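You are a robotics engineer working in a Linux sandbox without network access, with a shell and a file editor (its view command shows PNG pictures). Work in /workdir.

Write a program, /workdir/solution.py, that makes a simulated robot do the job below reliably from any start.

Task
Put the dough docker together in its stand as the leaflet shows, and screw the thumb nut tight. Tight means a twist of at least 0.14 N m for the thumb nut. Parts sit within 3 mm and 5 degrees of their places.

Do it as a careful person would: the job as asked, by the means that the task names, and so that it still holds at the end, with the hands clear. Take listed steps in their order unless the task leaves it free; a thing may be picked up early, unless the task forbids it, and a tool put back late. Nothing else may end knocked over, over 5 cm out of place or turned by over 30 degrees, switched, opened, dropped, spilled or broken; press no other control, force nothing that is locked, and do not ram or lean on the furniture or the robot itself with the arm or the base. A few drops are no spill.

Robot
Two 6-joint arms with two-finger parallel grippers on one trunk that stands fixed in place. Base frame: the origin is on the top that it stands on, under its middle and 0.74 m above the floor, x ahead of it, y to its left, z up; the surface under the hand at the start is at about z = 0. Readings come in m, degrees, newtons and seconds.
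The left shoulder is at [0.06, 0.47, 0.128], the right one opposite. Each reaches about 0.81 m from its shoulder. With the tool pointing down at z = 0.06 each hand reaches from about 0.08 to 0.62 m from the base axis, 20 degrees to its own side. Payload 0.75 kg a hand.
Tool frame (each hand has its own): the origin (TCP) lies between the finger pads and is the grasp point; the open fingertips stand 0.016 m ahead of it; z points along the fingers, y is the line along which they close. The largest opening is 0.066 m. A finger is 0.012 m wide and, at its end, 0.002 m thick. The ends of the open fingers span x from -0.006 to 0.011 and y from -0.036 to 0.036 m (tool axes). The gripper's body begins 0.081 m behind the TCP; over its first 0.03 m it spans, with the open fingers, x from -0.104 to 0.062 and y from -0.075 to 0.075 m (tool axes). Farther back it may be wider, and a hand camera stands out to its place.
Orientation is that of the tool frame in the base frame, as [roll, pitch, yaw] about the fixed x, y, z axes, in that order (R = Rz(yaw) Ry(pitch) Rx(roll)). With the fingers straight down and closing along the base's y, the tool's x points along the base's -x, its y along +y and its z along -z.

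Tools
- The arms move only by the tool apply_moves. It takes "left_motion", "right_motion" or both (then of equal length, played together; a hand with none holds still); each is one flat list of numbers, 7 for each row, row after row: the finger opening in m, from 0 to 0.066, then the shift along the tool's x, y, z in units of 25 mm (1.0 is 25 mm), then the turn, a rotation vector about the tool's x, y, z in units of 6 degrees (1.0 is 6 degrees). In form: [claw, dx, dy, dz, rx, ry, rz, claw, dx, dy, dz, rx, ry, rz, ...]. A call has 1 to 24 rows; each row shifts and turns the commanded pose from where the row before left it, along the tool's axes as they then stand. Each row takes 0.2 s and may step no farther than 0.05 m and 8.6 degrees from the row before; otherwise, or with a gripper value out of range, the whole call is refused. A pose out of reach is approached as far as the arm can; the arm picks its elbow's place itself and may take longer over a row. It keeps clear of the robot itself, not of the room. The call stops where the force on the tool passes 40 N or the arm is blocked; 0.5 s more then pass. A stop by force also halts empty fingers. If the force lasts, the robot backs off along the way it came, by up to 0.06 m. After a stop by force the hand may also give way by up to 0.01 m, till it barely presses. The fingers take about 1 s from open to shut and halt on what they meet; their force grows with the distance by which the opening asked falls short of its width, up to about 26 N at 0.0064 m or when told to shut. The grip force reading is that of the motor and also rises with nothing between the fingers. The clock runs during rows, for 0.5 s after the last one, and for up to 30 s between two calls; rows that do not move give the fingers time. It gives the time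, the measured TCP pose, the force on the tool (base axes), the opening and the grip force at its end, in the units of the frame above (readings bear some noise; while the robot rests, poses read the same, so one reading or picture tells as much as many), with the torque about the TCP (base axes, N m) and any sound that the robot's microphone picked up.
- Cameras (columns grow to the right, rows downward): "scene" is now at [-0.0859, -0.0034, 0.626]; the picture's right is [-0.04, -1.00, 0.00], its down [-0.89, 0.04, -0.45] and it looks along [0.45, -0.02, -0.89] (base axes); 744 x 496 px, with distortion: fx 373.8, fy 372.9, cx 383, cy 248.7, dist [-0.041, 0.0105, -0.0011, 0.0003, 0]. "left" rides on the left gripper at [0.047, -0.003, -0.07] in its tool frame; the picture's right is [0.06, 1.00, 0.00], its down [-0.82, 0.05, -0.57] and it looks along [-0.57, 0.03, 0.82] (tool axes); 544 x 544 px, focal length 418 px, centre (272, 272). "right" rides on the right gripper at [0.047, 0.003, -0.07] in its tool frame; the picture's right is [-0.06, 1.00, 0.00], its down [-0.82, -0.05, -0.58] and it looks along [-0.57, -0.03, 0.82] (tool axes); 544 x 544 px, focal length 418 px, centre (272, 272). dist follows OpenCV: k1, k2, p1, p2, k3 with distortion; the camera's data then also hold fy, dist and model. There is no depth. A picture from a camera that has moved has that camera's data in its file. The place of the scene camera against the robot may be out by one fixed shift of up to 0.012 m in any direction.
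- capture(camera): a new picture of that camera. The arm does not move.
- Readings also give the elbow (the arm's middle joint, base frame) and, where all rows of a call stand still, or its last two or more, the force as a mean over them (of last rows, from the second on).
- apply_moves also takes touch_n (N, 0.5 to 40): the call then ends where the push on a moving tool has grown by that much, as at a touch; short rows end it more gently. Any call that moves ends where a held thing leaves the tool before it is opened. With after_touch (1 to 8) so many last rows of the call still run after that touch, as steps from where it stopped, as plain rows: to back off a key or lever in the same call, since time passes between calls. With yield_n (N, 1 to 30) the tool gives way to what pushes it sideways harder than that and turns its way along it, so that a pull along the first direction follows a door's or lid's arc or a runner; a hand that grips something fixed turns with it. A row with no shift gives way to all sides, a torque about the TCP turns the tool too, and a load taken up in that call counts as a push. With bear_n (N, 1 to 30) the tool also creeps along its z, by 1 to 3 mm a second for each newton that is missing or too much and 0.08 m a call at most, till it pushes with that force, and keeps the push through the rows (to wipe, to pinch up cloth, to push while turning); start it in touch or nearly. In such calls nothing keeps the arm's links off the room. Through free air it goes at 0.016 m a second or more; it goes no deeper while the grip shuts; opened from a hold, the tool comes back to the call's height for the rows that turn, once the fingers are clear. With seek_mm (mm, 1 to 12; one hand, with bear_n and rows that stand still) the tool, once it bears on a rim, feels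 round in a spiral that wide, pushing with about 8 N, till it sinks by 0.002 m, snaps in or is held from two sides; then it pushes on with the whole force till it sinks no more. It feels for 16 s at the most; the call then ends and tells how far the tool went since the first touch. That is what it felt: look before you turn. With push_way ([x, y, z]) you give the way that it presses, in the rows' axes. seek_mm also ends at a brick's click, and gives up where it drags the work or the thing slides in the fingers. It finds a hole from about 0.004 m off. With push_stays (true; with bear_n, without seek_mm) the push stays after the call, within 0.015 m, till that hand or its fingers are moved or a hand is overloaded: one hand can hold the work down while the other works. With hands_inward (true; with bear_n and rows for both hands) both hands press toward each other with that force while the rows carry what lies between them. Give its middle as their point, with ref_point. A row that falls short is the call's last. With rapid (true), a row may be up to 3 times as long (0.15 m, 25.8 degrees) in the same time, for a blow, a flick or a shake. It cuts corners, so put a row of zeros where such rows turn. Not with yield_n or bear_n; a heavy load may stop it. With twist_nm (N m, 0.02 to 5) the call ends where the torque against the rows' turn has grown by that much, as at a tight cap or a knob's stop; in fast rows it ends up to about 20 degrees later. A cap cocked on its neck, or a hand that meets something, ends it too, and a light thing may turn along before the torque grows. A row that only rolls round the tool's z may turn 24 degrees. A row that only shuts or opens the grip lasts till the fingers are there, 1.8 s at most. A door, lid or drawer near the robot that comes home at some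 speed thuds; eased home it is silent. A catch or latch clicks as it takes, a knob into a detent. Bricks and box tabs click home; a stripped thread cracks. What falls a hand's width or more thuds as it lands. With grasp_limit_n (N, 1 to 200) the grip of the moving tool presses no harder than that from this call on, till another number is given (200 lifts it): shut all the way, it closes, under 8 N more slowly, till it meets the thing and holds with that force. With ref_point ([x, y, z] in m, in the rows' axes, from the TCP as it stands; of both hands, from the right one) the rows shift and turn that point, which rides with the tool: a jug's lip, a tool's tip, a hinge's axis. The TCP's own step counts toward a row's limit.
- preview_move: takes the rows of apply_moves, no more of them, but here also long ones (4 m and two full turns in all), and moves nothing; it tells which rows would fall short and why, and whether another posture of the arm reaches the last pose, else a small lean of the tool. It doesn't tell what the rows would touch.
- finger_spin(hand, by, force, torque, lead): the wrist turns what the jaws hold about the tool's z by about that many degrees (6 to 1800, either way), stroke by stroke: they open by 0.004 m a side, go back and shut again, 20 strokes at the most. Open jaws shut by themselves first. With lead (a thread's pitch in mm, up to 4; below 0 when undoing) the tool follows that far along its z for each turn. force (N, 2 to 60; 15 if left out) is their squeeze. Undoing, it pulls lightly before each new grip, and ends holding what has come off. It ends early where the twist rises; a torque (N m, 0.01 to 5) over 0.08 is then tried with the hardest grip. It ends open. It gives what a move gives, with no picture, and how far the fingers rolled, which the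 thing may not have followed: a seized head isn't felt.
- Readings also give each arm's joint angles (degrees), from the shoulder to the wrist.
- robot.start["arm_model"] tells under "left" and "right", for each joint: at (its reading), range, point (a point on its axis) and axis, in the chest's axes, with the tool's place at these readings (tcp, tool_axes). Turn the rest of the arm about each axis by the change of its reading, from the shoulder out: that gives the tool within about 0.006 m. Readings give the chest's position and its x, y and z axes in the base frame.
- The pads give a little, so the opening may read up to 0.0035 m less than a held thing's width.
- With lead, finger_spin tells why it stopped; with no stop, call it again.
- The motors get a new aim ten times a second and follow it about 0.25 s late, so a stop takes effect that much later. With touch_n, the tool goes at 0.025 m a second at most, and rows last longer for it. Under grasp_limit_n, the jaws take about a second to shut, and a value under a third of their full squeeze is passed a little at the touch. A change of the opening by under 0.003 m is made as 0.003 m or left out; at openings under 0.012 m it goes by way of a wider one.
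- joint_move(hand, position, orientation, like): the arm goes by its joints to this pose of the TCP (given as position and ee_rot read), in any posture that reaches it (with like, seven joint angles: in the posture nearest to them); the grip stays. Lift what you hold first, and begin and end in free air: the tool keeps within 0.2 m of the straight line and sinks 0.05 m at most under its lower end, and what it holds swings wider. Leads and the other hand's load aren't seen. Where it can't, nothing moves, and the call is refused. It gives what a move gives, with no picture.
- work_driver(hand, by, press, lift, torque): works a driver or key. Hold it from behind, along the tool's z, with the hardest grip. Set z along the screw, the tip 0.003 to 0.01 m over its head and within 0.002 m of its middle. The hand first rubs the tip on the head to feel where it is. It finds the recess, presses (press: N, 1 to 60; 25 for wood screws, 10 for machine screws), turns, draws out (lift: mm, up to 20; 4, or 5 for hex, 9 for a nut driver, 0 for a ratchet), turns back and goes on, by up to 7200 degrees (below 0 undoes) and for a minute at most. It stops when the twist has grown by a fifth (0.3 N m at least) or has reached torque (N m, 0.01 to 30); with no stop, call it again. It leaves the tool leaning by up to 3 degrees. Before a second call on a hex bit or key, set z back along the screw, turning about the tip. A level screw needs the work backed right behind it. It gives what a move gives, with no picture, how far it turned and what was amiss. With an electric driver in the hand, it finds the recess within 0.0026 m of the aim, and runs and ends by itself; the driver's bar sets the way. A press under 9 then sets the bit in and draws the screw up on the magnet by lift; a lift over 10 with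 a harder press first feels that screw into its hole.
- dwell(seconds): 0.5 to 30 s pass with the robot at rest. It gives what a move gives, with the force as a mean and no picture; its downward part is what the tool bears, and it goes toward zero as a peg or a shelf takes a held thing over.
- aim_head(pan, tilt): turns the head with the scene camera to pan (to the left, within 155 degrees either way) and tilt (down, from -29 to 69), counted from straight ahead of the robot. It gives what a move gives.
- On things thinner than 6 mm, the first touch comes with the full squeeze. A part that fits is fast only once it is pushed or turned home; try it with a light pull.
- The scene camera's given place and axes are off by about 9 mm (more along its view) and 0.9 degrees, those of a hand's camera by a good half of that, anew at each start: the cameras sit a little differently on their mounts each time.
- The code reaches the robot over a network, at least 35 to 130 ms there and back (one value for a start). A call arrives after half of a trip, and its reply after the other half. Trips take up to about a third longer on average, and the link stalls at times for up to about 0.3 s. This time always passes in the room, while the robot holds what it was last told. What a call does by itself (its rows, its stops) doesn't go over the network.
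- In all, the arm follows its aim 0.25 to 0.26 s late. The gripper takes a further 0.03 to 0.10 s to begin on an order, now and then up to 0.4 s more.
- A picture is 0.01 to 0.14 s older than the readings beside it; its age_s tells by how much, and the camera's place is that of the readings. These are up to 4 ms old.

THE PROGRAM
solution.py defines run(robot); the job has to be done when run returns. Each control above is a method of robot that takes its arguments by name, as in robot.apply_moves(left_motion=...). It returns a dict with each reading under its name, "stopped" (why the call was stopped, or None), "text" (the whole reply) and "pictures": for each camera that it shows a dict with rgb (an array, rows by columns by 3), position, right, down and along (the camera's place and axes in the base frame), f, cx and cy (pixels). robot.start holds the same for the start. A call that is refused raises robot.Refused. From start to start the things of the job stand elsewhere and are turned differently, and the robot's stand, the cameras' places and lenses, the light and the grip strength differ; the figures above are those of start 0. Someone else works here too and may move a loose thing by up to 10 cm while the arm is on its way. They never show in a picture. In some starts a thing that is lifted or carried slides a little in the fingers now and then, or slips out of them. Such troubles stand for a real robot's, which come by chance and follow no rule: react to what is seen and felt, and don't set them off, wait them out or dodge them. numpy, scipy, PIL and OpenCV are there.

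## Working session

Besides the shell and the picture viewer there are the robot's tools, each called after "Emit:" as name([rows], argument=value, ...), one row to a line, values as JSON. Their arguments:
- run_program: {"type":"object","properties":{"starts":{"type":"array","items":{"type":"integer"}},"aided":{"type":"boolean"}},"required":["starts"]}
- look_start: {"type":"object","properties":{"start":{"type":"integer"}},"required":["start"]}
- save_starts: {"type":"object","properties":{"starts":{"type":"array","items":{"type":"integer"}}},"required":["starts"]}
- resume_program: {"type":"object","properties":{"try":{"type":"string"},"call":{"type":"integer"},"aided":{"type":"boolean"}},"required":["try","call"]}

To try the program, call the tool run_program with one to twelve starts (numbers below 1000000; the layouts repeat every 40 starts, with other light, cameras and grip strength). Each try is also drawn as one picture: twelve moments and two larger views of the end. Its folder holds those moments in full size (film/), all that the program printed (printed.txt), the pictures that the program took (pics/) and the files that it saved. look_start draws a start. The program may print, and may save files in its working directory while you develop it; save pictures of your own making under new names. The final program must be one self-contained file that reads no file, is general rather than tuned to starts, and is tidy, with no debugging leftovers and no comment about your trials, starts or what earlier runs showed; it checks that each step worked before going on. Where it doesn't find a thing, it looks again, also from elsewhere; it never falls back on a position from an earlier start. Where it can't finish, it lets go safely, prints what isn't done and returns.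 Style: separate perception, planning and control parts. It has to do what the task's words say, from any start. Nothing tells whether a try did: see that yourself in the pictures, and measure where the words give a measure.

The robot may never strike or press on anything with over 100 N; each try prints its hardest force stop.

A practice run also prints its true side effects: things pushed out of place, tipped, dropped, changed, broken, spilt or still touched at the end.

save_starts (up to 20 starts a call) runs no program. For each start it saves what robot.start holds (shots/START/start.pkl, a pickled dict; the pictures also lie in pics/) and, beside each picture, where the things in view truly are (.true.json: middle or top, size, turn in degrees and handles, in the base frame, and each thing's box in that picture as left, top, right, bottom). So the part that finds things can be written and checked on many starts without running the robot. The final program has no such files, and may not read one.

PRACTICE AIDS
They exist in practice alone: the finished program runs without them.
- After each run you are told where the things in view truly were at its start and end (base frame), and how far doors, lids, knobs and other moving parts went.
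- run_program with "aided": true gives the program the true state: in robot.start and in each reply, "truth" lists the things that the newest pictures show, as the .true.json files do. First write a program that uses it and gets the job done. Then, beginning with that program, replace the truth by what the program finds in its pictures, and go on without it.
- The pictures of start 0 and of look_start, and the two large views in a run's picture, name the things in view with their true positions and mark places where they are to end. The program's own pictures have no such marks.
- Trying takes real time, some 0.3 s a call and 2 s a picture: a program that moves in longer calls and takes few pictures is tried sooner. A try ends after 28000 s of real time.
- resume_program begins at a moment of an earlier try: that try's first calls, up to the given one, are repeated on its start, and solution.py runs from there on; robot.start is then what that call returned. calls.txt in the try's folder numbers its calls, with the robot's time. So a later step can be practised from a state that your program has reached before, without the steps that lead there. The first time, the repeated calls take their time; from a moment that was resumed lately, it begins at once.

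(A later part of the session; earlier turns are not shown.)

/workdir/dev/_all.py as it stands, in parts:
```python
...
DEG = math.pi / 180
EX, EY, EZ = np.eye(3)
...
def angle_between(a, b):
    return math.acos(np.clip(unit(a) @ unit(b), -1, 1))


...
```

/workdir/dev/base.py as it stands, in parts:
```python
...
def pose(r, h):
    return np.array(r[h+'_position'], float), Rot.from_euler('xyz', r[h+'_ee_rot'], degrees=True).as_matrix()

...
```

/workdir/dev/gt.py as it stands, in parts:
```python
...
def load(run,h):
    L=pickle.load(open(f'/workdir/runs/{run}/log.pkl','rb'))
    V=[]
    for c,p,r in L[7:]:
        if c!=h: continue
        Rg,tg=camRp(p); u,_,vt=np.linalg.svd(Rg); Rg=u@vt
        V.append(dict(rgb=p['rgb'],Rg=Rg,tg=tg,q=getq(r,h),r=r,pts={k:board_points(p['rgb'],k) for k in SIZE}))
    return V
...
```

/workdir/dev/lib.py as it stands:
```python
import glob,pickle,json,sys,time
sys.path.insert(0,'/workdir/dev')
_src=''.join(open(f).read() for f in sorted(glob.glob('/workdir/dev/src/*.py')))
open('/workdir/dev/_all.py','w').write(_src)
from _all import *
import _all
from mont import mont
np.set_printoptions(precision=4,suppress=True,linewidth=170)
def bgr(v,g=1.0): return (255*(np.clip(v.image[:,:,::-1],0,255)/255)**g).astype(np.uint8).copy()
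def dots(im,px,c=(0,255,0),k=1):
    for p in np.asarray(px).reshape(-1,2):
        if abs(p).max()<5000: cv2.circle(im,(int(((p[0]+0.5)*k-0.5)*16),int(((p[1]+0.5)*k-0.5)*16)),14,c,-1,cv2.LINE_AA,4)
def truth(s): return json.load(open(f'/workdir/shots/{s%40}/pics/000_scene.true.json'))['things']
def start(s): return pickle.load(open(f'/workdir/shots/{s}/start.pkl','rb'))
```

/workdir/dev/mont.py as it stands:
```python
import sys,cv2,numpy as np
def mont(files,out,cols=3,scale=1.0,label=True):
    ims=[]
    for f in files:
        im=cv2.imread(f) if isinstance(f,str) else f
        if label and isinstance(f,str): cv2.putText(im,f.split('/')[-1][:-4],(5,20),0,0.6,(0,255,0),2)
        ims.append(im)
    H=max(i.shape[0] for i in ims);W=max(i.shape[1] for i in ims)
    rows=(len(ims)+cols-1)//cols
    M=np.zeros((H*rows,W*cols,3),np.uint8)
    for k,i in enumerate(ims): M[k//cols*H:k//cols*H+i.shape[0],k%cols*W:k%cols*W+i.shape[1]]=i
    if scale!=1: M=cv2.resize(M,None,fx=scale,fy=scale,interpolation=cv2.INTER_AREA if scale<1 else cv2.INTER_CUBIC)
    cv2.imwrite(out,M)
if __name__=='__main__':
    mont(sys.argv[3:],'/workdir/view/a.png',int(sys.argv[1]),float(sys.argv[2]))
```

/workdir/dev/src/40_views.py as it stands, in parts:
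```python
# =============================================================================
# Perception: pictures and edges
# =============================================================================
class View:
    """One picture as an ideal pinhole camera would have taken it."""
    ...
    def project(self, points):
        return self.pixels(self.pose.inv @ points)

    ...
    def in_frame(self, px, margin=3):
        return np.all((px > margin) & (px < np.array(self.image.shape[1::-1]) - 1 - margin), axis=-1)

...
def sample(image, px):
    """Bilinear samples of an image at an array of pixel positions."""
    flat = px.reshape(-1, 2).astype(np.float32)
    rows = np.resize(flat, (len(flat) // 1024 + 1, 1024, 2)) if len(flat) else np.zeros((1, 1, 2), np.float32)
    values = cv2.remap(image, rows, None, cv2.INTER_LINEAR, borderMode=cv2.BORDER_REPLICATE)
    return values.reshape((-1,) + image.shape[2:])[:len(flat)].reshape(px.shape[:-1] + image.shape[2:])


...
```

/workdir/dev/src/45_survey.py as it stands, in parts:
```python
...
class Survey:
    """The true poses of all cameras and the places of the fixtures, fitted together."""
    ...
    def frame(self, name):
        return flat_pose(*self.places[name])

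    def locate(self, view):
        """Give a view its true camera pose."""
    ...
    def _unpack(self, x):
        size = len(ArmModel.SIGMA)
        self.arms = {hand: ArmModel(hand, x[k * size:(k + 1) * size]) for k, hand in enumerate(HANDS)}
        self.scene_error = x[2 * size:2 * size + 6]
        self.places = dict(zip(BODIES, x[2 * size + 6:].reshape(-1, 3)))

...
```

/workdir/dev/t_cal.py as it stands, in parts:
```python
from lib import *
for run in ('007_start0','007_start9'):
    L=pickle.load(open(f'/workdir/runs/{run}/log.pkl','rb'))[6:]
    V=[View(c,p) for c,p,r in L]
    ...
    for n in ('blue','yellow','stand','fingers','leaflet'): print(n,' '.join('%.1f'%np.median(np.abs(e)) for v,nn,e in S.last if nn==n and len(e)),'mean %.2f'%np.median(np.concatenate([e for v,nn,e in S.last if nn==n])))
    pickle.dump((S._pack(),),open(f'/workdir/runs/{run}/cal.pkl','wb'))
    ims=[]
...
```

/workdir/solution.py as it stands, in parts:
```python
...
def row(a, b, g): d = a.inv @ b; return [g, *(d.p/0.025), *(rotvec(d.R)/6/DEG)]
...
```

View /workdir/view/a.png

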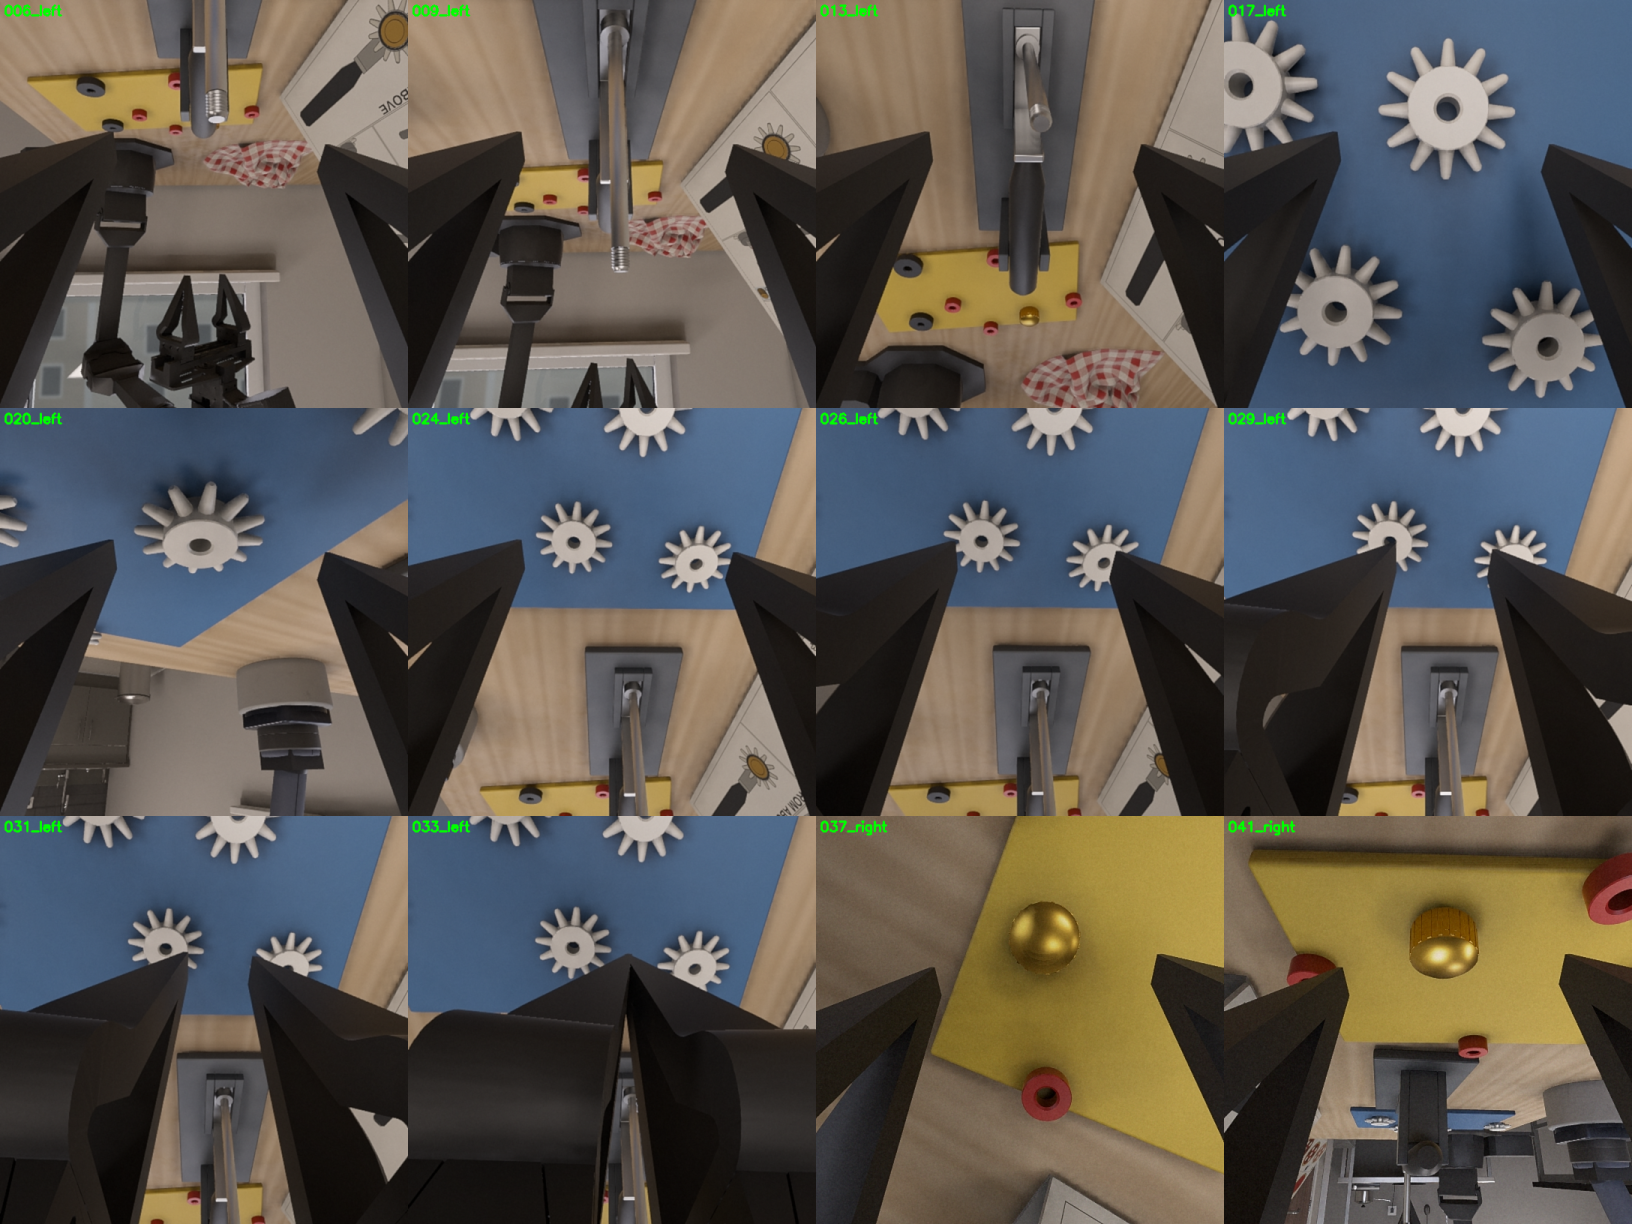

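```bash
cd /workdir && cat > dev/t1.py <<'E'
from lib import *
run='007_start0'
L=pickle.load(open(f'/workdir/runs/{run}/log.pkl','rb'))[6:]
V=[View(c,p) for c,p,r in L]
S=Survey({});S._unpack(pickle.load(open(f'/workdir/runs/{run}/cal.pkl','rb'))[0])
ims=[]
for i,v in enumerate(V):
    S.locate(v)
    if v.camera=='scene': continue
    px=v.project(S.frame('stand')@np.array([[0,0.07,0.02],[0,0.07,0.155],[0,-0.1,0.09]]))
    if v.in_frame(px).sum()>=2:
        im=bgr(v,0.7);cv2.putText(im,str(i),(5,25),0,0.8,(0,255,0),2);ims.append(im);print(i,v.pose.p,v.pose.axis)
mont(ims[:12],'/workdir/view/a.png',4,0.7)
E
cd dev && python3 t1.py; python3 - <<'E'
import json,math
out={}
for s in range(40):
    T={t['name']:t for t in json.load(open(f'/workdir/shots/{s}/pics/000_scene.true.json'))['things']}
    c=T['docker stand']['centre'];h=T['docker handle']
    out.setdefault((c[0],c[1],round(h['centre'][1]-c[1],3),T['docker stand']['yaw'],tuple(h['size']),tuple(T['docker stand']['size'])),[]).append(s)
for k,v in sorted(out.items()): print(k,v,'q1L %.1f'%math.degrees(math.atan2(0.47-k[1]-0.07,k[0]-0.06)),'q1R %.1f'%math.degrees(math.atan2(0.47+k[1]+0.07,k[0]-0.06)))
E
```

```text
12 [0.1756 0.2889 0.2766] [ 0.0616 -0.5801 -0.8122]
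16 [0.2006 0.0934 0.3118] [ 0.0202  0.1164 -0.993 ]
17 [0.1664 0.0549 0.2922] [ 0.0233  0.1184 -0.9927]
18 [0.1622 0.0557 0.2911] [ 0.0967  0.07   -0.9928]
19 [0.1635 0.0857 0.267 ] [ 0.4491 -0.3384 -0.8269]
20 [0.1959 0.104  0.2675] [ 0.0634 -0.5589 -0.8268]
29 [ 0.2236 -0.2684  0.2279] [-0.3526  0.3584 -0.8644]
32 [ 0.1894 -0.2936  0.2778] [ 0.0568  0.5425 -0.8381]
37 [0.153  0.0582 0.2846] [ 0.132  -0.1029 -0.9859]
38 [0.1552 0.0548 0.2833] [ 0.1628 -0.0613 -0.9848]
39 [0.1555 0.0565 0.2726] [ 0.17   -0.0711 -0.9829]
40 [0.1676 0.0216 0.2618] [ 0.0831  0.3517 -0.9324]Traceback (most recent call last):
  File "<stdin>", line 5, in <module>
KeyError: 'docker stand'
```

View /workdir/view/a.png

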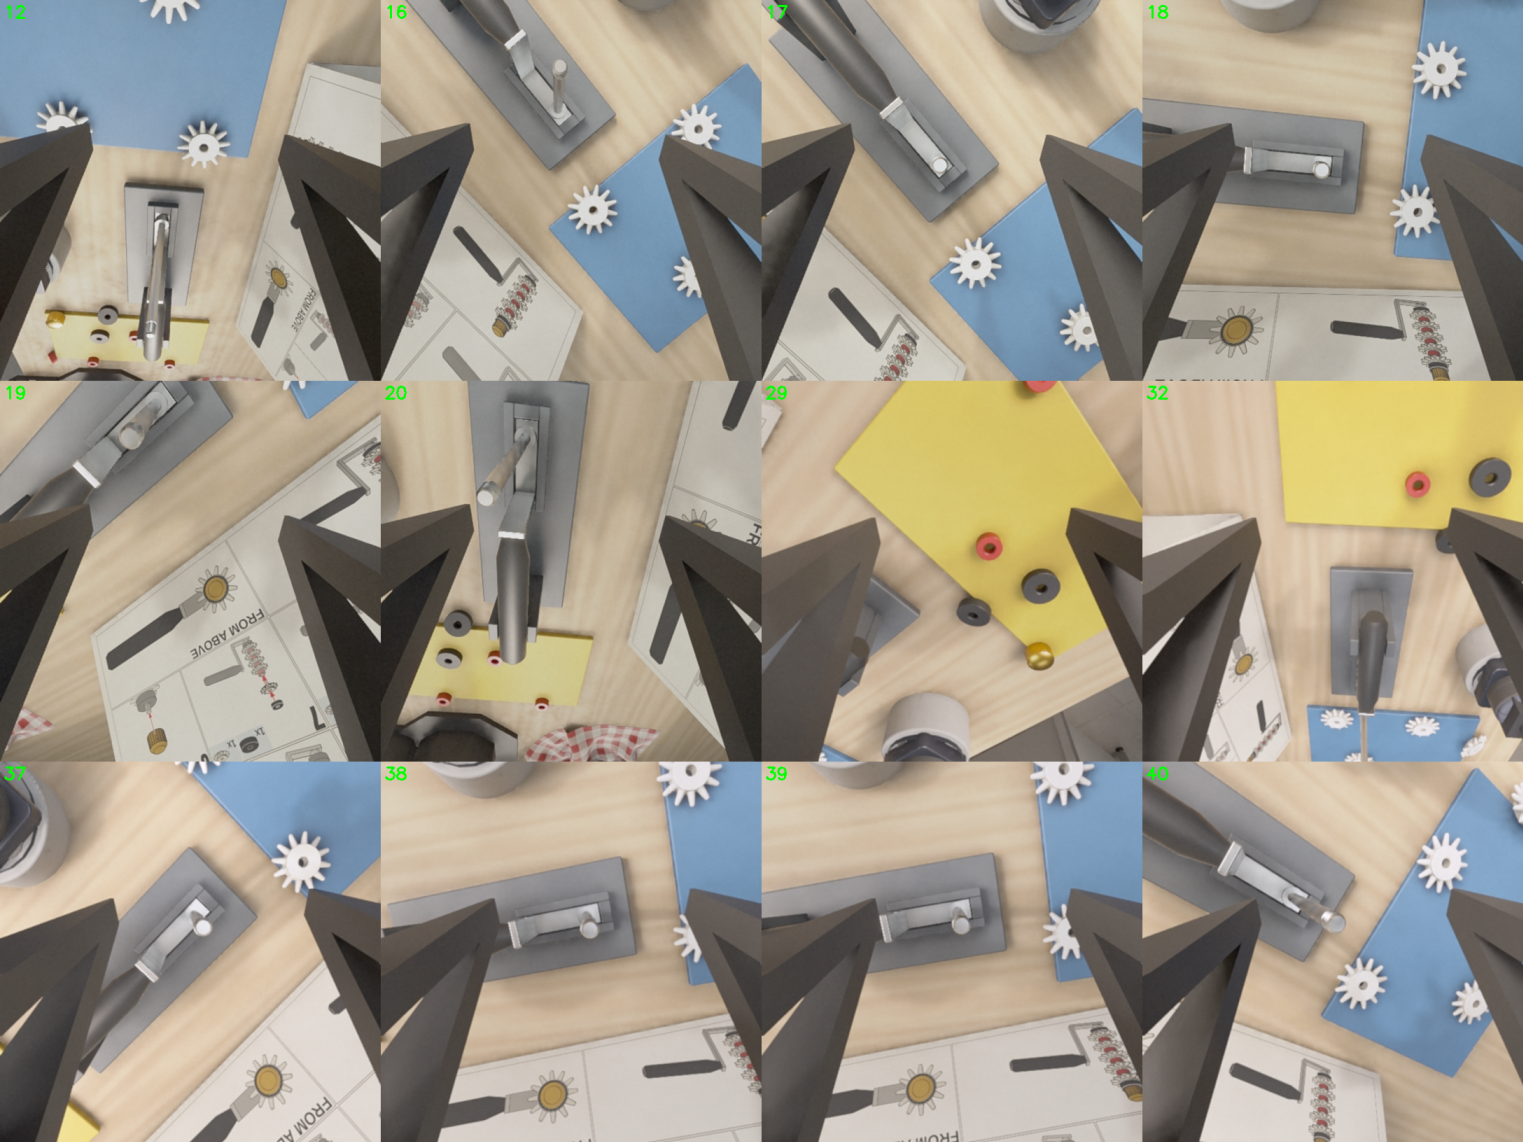

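```bash
cd /workdir/dev && python3 - <<'E'
import json,math
out={}
for s in range(40):
    T={t['name']:t for t in json.load(open(f'/workdir/shots/{s}/pics/000_scene.true.json'))['things']}
    st=[v for k,v in T.items() if 'stand' in k][0];h=[v for k,v in T.items() if 'handle' in k][0]
    c=st['centre']
    out.setdefault((c[0],c[1],round(h['centre'][1]-c[1],3),st['yaw'],tuple(h['size']),tuple(st['size'])),[]).append(s)
for k,v in sorted(out.items()): print(k,v,'q1L %.1f'%math.degrees(math.atan2(0.47-k[1]-0.07,k[0]-0.06)),'q1R %.1f'%math.degrees(math.atan2(0.47+k[1]+0.07,k[0]-0.06)))
names=set()
for s in range(40):
    for t in json.load(open(f'/workdir/shots/{s}/pics/000_scene.true.json'))['things']: names.add((t['name'],tuple(t['size']) if 'napkin' not in t['name'] and 'cloth' not in t['name'] else 0))
for n in sorted(names,key=str): print(n)
E
cat > t1.py <<'E'
from lib import *
run='007_start0'
L=pickle.load(open(f'/workdir/runs/{run}/log.pkl','rb'))[6:]
V=[View(c,p) for c,p,r in L]
S=Survey({});S._unpack(pickle.load(open(f'/workdir/runs/{run}/cal.pkl','rb'))[0])
B=[((-.045,.045),(-.11,.11),(0,.008)),((-.018,.018),(.018,.092),(.008,.022)),((-.011,.011),(.024,.03),(.012,.095)),((-.012,.012),(-.112,.028),(.075,.099)),((-.02,.02),(-.075,-.045),(.008,.089)),((-.004,.004),(.066,.074),(.012,.155))]
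def box(im,v,F,b,c,k):
    P=np.array(list(itertools.product(*b)))
    for i in range(8):
        for j in range(i):
            if bin(i^j).count('1')==1:
                a,e=(v.project(F@P[[i,j]])+0.5)*k
                cv2.line(im,tuple((a*16).astype(int)),tuple((e*16).astype(int)),c,1,cv2.LINE_AA,4)
ims=[]
for i in (0,16,20,32,40,18):
    v=S.locate(V[i]);k=2 if i else 4
    im=cv2.resize(bgr(v,0.7),None,fx=k,fy=k,interpolation=cv2.INTER_CUBIC)
    for b,c in zip(B,[(0,255,0),(0,0,255),(255,0,0),(0,255,255),(255,0,255),(255,255,0)]): box(im,v,S.frame('stand'),b,c,k)
    c=(v.project(S.frame('stand')@np.array([0,0.01,0.06]))*k).astype(int);x=np.clip(c[0]-320,0,im.shape[1]-640);y=np.clip(c[1]-320,0,im.shape[0]-640)
    ims.append(im[y:y+640,x:x+640])
mont(ims,'/workdir/view/a.png',3,0.85)
E
python3 t1.py
```

```text
Traceback (most recent call last):
  File "<stdin>", line 5, in <module>
IndexError: list index out of range
```

View /workdir/view/a.png

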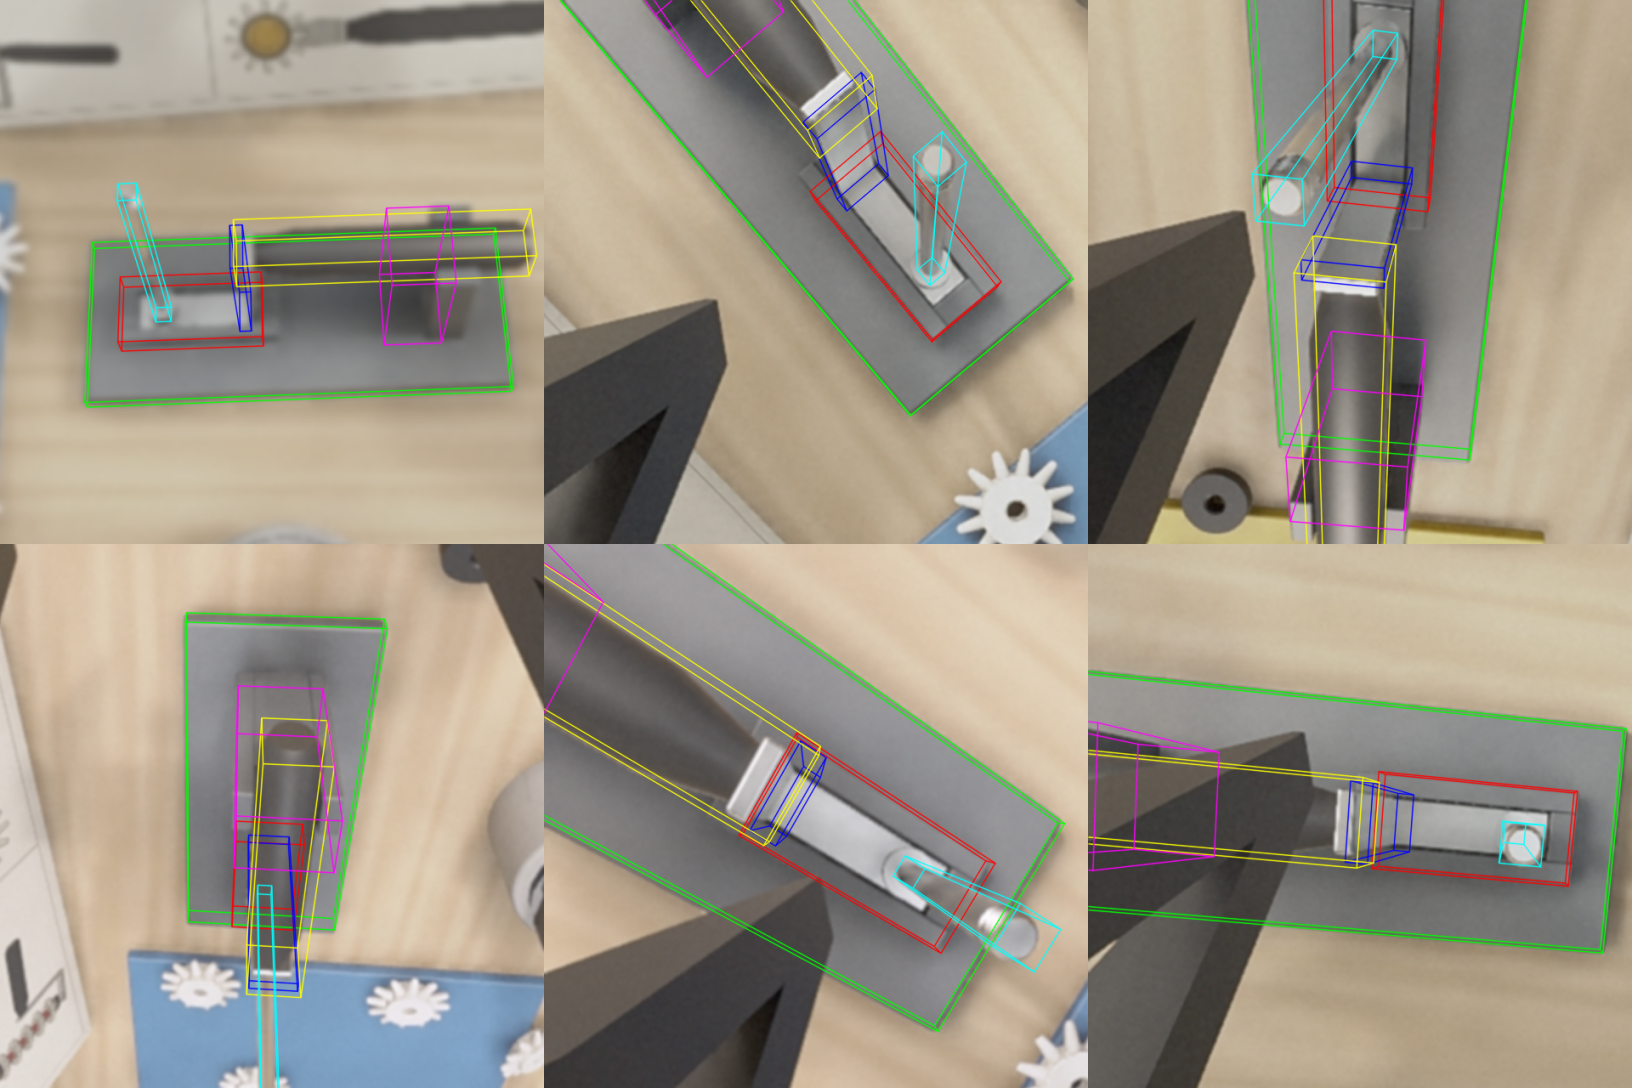

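```bash
cd /workdir/dev && python3 - <<'E'
import json,math,glob
out={};names=set()
for s in range(40):
    T={}
    for f in glob.glob(f'/workdir/shots/{s}/pics/*.true.json'):
        for t in json.load(open(f))['things']: T[t['name']]=t; names.add((t['name'],tuple(t['size'])))
    st=[v for k,v in T.items() if 'stand' in k]
    if not st: print(s,list(T));continue
    st=st[0];c=st['centre']
    out.setdefault((c[0],c[1],st['yaw']),[]).append(s)
for k,v in sorted(out.items()): print(k,v,'q1L %.1f'%math.degrees(math.atan2(0.47-k[1]-0.07,k[0]-0.06)),'q1R %.1f'%math.degrees(math.atan2(0.47+k[1]+0.07,k[0]-0.06)))
for n in sorted(names,key=str): print(n,end=' ')
E
```

```text
Traceback (most recent call last):
  File "<stdin>", line 6, in <module>
KeyError: 'size'
```

```bash
cd /workdir/dev && python3 - <<'E'
import json,math,glob
out={};names=set()
for s in range(40):
    T={}
    for f in glob.glob(f'/workdir/shots/{s}/pics/*.true.json'):
        for t in json.load(open(f))['things']:
            if 'size' not in t: print(s,t);continue
            T[t['name']]=t; names.add((t['name'],tuple(t['size'])))
    st=[v for k,v in T.items() if 'stand' in k]
    if not st: print(s,list(T));continue
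    st=st[0];c=st['centre']
    out.setdefault((c[0],c[1],st['yaw']),[]).append(s)
for k,v in sorted(out.items()): print(k,v,'q1L %.1f'%math.degrees(math.atan2(0.47-k[1]-0.07,k[0]-0.06)),'q1R %.1f'%math.degrees(math.atan2(0.47+k[1]+0.07,k[0]-0.06)))
for n in sorted(names,key=str): print(n,end=' ')
E
```

```text
12 {'name': 'napkin', 'centre': [0.362, -0.571, 0.016], 'corners': [[0.249, -0.579, 0.005], [0.399, -0.674, 0.013], [0.46, -0.445, 0.001], [0.294, -0.442, 0.013]], 'top_z': 0.055, 'own_corners': [[0.403, -0.603, 0.001], [0.351, -0.662, 0.016], [0.258, -0.541, 0.001], [0.46, -0.445, 0.001]], 'lies_open': 0.34, 'box': [548, 134, 658, 220]}
12 {'name': 'napkin', 'centre': [0.362, -0.571, 0.016], 'corners': [[0.249, -0.579, 0.005], [0.399, -0.674, 0.013], [0.46, -0.445, 0.001], [0.294, -0.442, 0.013]], 'top_z': 0.055, 'own_corners': [[0.403, -0.603, 0.001], [0.351, -0.662, 0.016], [0.258, -0.541, 0.001], [0.46, -0.445, 0.001]], 'lies_open': 0.34, 'box': [0, 4, 198, 234]}
12 {'name': 'napkin', 'centre': [0.362, -0.571, 0.016], 'corners': [[0.249, -0.579, 0.005], [0.399, -0.674, 0.013], [0.46, -0.445, 0.001], [0.294, -0.442, 0.013]], 'top_z': 0.055, 'own_corners': [[0.403, -0.603, 0.001], [0.351, -0.662, 0.016], [0.258, -0.541, 0.001], [0.46, -0.445, 0.001]], 'lies_open': 0.34}
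15 {'name': 'napkin', 'centre': [0.312, -0.521, 0.016], 'corners': [[0.199, -0.529, 0.005], [0.349, -0.624, 0.013], [0.41, -0.395, 0.001], [0.244, -0.392, 0.013]], 'top_z': 0.055, 'own_corners': [[0.352, -0.553, 0.001], [0.3, -0.612, 0.016], [0.208, -0.491, 0.001], [0.41, -0.395, 0.001]], 'lies_open': 0.34, 'box': [481, 89, 594, 182]}
15 {'name': 'napkin', 'centre': [0.312, -0.521, 0.016], 'corners': [[0.199, -0.529, 0.005], [0.349, -0.624, 0.013], [0.41, -0.395, 0.001], [0.244, -0.392, 0.013]], 'top_z': 0.055, 'own_corners': [[0.352, -0.553, 0.001], [0.3, -0.612, 0.016], [0.208, -0.491, 0.001], [0.41, -0.395, 0.001]], 'lies_open': 0.34, 'box': [0, 0, 133, 132]}
15 {'name': 'napkin', 'centre': [0.312, -0.521, 0.016], 'corners': [[0.199, -0.529, 0.005], [0.349, -0.624, 0.013], [0.41, -0.395, 0.001], [0.244, -0.392, 0.013]], 'top_z': 0.055, 'own_corners': [[0.352, -0.553, 0.001], [0.3, -0.612, 0.016], [0.208, -0.491, 0.001], [0.41, -0.395, 0.001]], 'lies_open': 0.34}
22 {'name': 'napkin', 'centre': [0.362, -0.571, 0.016], 'corners': [[0.249, -0.579, 0.005], [0.399, -0.674, 0.013], [0.46, -0.445, 0.001], [0.294, -0.442, 0.013]], 'top_z': 0.055, 'own_corners': [[0.403, -0.603, 0.001], [0.351, -0.662, 0.016], [0.258, -0.541, 0.001], [0.46, -0.445, 0.001]], 'lies_open': 0.34, 'box': [584, 184, 695, 273]}
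22 {'name': 'napkin', 'centre': [0.362, -0.571, 0.016], 'corners': [[0.249, -0.579, 0.005], [0.399, -0.674, 0.013], [0.46, -0.445, 0.001], [0.294, -0.442, 0.013]], 'top_z': 0.055, 'own_corners': [[0.403, -0.603, 0.001], [0.351, -0.662, 0.016], [0.258, -0.541, 0.001], [0.46, -0.445, 0.001]], 'lies_open': 0.34, 'box': [0, 0, 199, 160]}
22 {'name': 'napkin', 'centre': [0.362, -0.571, 0.016], 'corners': [[0.249, -0.579, 0.005], [0.399, -0.674, 0.013], [0.46, -0.445, 0.001], [0.294, -0.442, 0.013]], 'top_z': 0.055, 'own_corners': [[0.403, -0.603, 0.001], [0.351, -0.662, 0.016], [0.258, -0.541, 0.001], [0.46, -0.445, 0.001]], 'lies_open': 0.34}
22 ['end bush', 'pin wheel', 'spacer ring', 'thumb nut', 'yellow parts board', 'dough docker leaflet', 'docker handle']
(0.167, -0.01, -90.0) [0, 1, 2, 4, 6, 7, 10, 11, 13, 15, 16, 17, 18, 19, 21, 23, 25, 26, 29, 30, 31, 32, 34, 38] q1L 75.4 q1R 78.6
(0.217, -0.06, -90.0) [5, 8, 12, 20, 24, 27, 28, 33, 35, 36, 39] q1L 71.2 q1R 71.9
(0.217, -0.01, -90.0) [3, 9, 14] q1L 69.0 q1R 73.5
(0.217, 0.04, -90.0) [37] q1L 66.4 q1R 74.9
('blue wheel board', (0.19, 0.27, 0.008)) ('docker handle', (0.193, 0.024, 0.143)) ('docker stand', (0.22, 0.09, 0.089)) ('dough docker leaflet', (0.42, 0.193, 0.265)) ('end bush', (0.032, 0.03, 0.009)) ('pin wheel', (0.052, 0.052, 0.012)) ('spacer ring', (0.021, 0.02, 0.01)) ('thumb nut', (0.026, 0.026, 0.017)) ('yellow parts board', (0.15, 0.27, 0.008)) 
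```

```bash
cd /workdir/dev && cat > t1.py <<'E'
from lib import *
P='/workdir/runs/008_start9/pics/'
def crop(n,x,y,r,k):
    im=cv2.imread(P+n+'.png');return cv2.resize(im[y-r:y+r,x-r:x+r],(2*r*k,2*r*k),interpolation=cv2.INTER_CUBIC)
a=crop('017_left',297,145,100,3);b=crop('020_left',266,160,100,3);c=crop('013_left',295,135,50,6)
d=crop('037_right',308,375,50,6);e=crop('037_right',305,163,60,5);f=crop('006_left',288,135,50,6)
mont([a,b,c,d,e,f],'/workdir/view/a.png',3,0.9)
im=cv2.imread(P+'017_left.png').astype(np.float32)
m=((im[:,:,2]>0.8*im[:,:,0])).astype(np.uint8)
n,lab,st,ce=cv2.connectedComponentsWithStats(m);k=lab[145,325];cx,cy=ce[k];print(cx,cy)
w=(im[:,:,2]/im[:,:,0]);th=np.arange(0,360,0.25)*DEG
for r in (46,48,50,52,54,56,60,65,70,75,80,84,86,88,90,91,92,93):
    s=sample(w,np.c_[cx+r*np.cos(th),cy+r*np.sin(th)]);print(r,'%.2f'%((s>0.8).mean()*2*np.pi*r/12),end='; ')
g=im.mean(2);print()
print([int(sample(g,np.c_[cx+r*np.cos(th),cy+r*np.sin(th)]).mean()) for r in range(10,60)])
E
python3 t1.py
```

```text
296.8271236959761 145.15654018113034
46 24.09; 48 25.13; 50 26.18; 52 27.23; 54 28.27; 56 28.00; 60 22.97; 65 21.25; 70 19.75; 75 18.19; 80 16.67; 84 15.64; 86 15.04; 88 14.01; 90 11.81; 91 10.06; 92 6.99; 93 3.99; 
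[52, 56, 58, 60, 70, 90, 112, 139, 165, 178, 183, 186, 191, 194, 195, 195, 194, 195, 195, 195, 195, 194, 194, 194, 194, 194, 194, 194, 194, 194, 194, 194, 194, 194, 194, 194, 194, 193, 193, 193, 193, 192, 189, 181, 170, 157, 144, 134, 127, 123]/workdir/dev/t1.py:11: RuntimeWarning: divide by zero encountered in divide
  w=(im[:,:,2]/im[:,:,0]);th=np.arange(0,360,0.25)*DEG
/workdir/dev/t1.py:11: RuntimeWarning: invalid value encountered in divide
  w=(im[:,:,2]/im[:,:,0]);th=np.arange(0,360,0.25)*DEG
```

View /workdir/view/a.png

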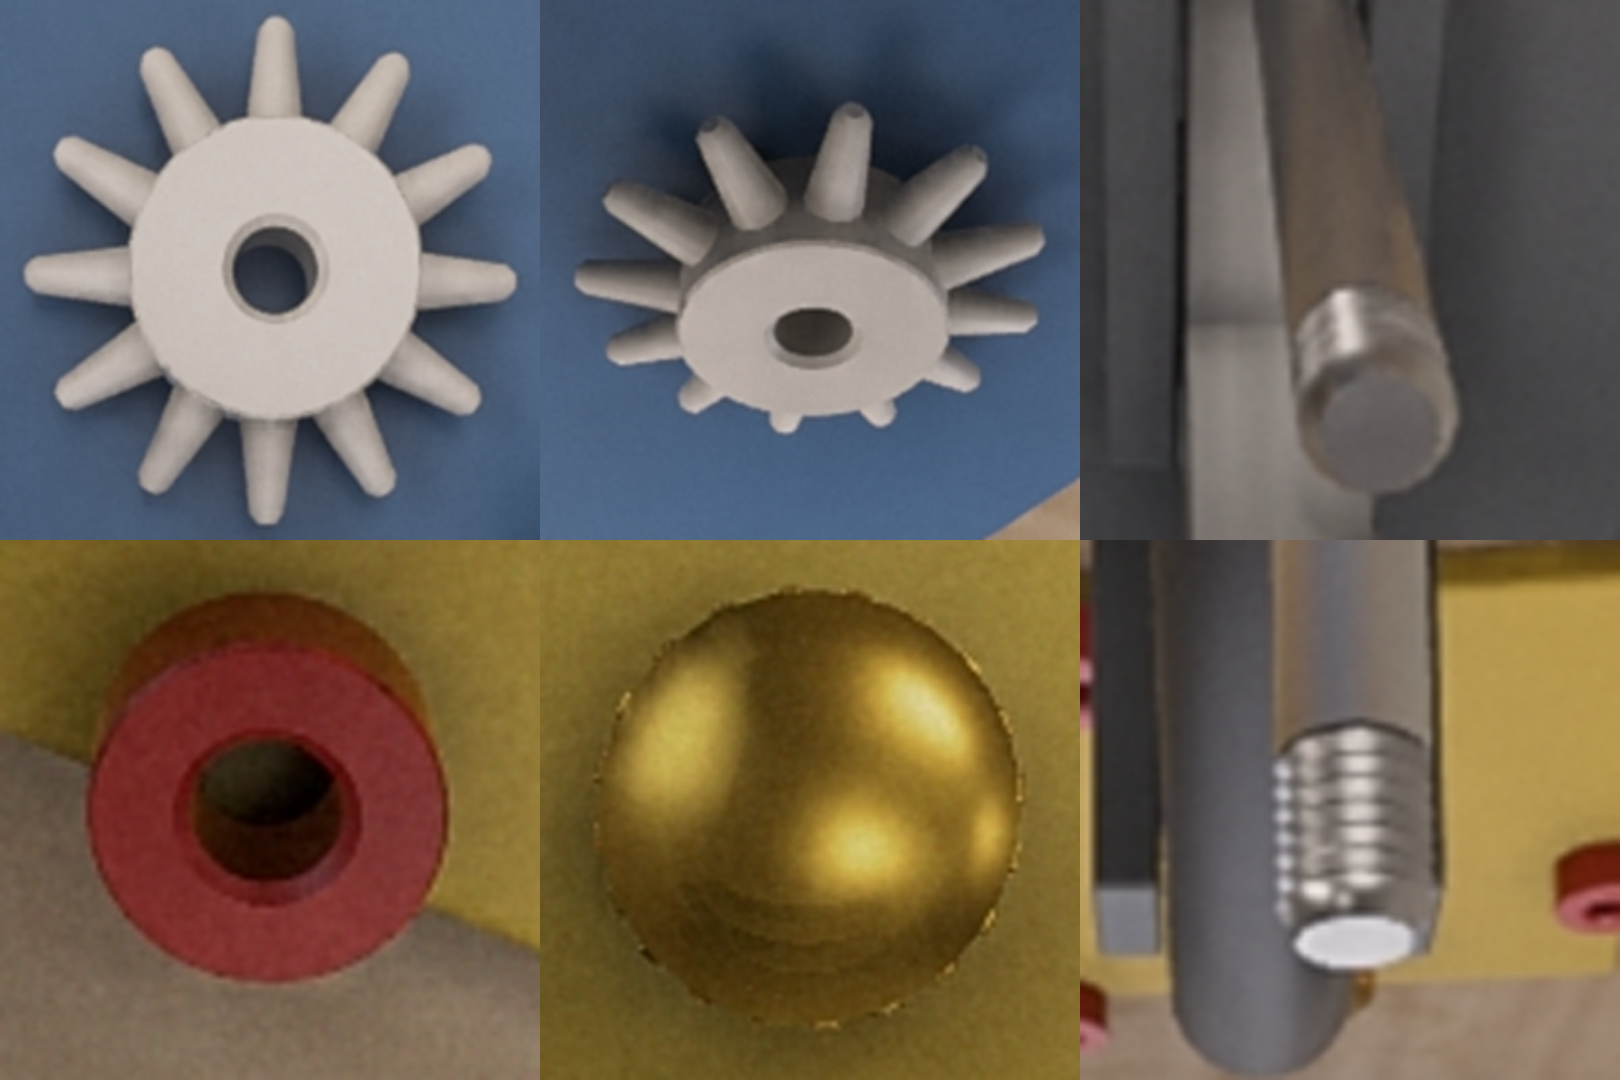

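```bash
cd /workdir/dev && cat > src/30_things.py <<'E'
# =============================================================================
# The things of the job
# =============================================================================

class Kind:
    """A sort of part: a round body about its z axis, `radius` wide over any pins."""

    def __init__(self, name, radius, hub, height):
        self.name, self.radius, self.hub, self.height = name, radius, hub, height


WHEEL = Kind("pin wheel", 0.026, 0.015, 0.012)
RING = Kind("spacer ring", 0.010, 0.010, 0.010)
BUSH = Kind("end bush", 0.015, 0.015, 0.009)
NUT = Kind("thumb nut", 0.013, 0.013, 0.017)
KINDS = (WHEEL, RING, BUSH, NUT)
LEAFLET_ORDER = (BUSH,) + (WHEEL, RING) * 4 + (WHEEL, BUSH, NUT)
PIN_PITCH = 30 * DEG
BORE_RADIUS = 0.0044

BOARD_HEIGHT = 0.008
SLABS = {"blue": (0.27, 0.19, BOARD_HEIGHT), "yellow": (0.27, 0.15, BOARD_HEIGHT), "stand": (0.09, 0.22, 0.008)}
LEAFLET_WIDTH, LEAFLET_RUN, LEAFLET_HEIGHT, LEAFLET_DEPTH = 0.42, 0.1, 0.265, 0.2
# In the stand's frame:
AXLE_TIP = np.array([0.0, 0.07, 0.155])
AXLE_RADIUS, TIP_RADIUS = 0.004, 0.0028
SHOULDER_HEIGHT = 0.027                              # where the first part comes to lie
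STAND_BOXES = (((-0.018, 0.008, 0), (0.018, 0.092, 0.022)),             # socket
               ((-0.011, 0.018, 0), (0.011, 0.028, 0.097)),             # the frame's upright
               ((-0.013, -0.114, 0.072), (0.013, 0.028, 0.099)),        # handle
               ((-0.021, -0.084, 0), (0.021, -0.056, 0.089)))           # its rest


class Part:
    """A part where it lies. The pose's z points out of its upper (the nut's closed) face."""

    def __init__(self, kind, pose, support=0.0):
        self.kind, self.pose, self.support = kind, pose, support

    @property
    def tilt(self):
        return angle_between(self.pose.axis, EZ)


E
cat > t2.py <<'E'
from lib import *
out={}
for s in range(40):
    v=View('scene',start(s)['pictures']['scene']);T=truth(s)
    P=[t for t in T if t['name'] in [k.name for k in KINDS]]
    R={k.name:k.radius for k in KINDS}
    g=sorted((round(1000*(np.linalg.norm(np.subtract(a['centre'],b['centre'])[:2])-R[a['name']]-R[b['name']])),a['name'][-4:],b['name'][-4:]) for a,b in itertools.combinations(P,2))
    print(s,len(P),g[0],end=' | ')
ims=[]
for s in range(0,40):
    im=start(s)['pictures']['scene']['rgb'][:,:,::-1];T=truth(s);row=[]
    for n in ('thumb nut','end bush','spacer ring','pin wheel'):
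        t=sorted([t for t in T if t['name']==n],key=lambda t:-t['tilt'])[0];b=t['box'];x,y=(b[0]+b[2])//2,(b[1]+b[3])//2
        row.append(cv2.resize(cv2.getRectSubPix(np.ascontiguousarray(im),(48,48),(x,y)),(96,96),interpolation=cv2.INTER_CUBIC))
    ims.append(np.hstack(row))
mont(ims,'/workdir/view/a.png',4,1)
E
python3 t2.py
```

```text
0 12 (34, 'bush', 'bush') | 1 12 (20, 'ring', ' nut') | 2 12 (36, 'bush', ' nut') | 3 12 (34, 'heel', 'heel') | 4 12 (32, 'ring', 'ring') | 5 12 (16, 'heel', 'heel') | 6 12 (20, 'ring', 'ring') | 7 12 (27, 'heel', 'heel') | 8 12 (20, 'heel', 'heel') | 9 12 (23, 'heel', 'heel') | 10 12 (23, 'heel', 'heel') | 11 12 (31, 'bush', 'ring') | 12 12 (32, 'heel', 'heel') | 13 12 (24, 'heel', 'heel') | 14 12 (23, 'ring', 'ring') | 15 12 (34, 'bush', ' nut') | 16 12 (30, 'bush', 'ring') | 17 12 (22, 'heel', 'heel') | 18 12 (24, 'heel', 'heel') | 19 12 (23, 'ring', 'ring') | 20 12 (26, 'heel', 'heel') | 21 12 (22, 'heel', 'heel') | 22 12 (22, 'ring', 'ring') | 23 12 (25, 'ring', 'ring') | 24 12 (21, 'ring', 'ring') | 25 12 (24, 'ring', ' nut') | 26 12 (24, 'bush', ' nut') | 27 12 (32, 'heel', 'heel') | 28 12 (32, 'heel', 'heel') | 29 12 (18, 'heel', 'heel') | 30 12 (28, 'bush', ' nut') | 31 12 (33, 'heel', 'heel') | 32 12 (38, 'heel', 'heel') | 33 12 (27, 'heel', 'heel') | 34 12 (38, 'heel', 'heel') | 35 12 (34, 'ring', 'ring') | 36 12 (34, 'bush', ' nut') | 37 12 (24, 'heel', 'heel') | 38 12 (29, 'heel', 'heel') | 39 12 (35, 'heel', 'heel') | 
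```

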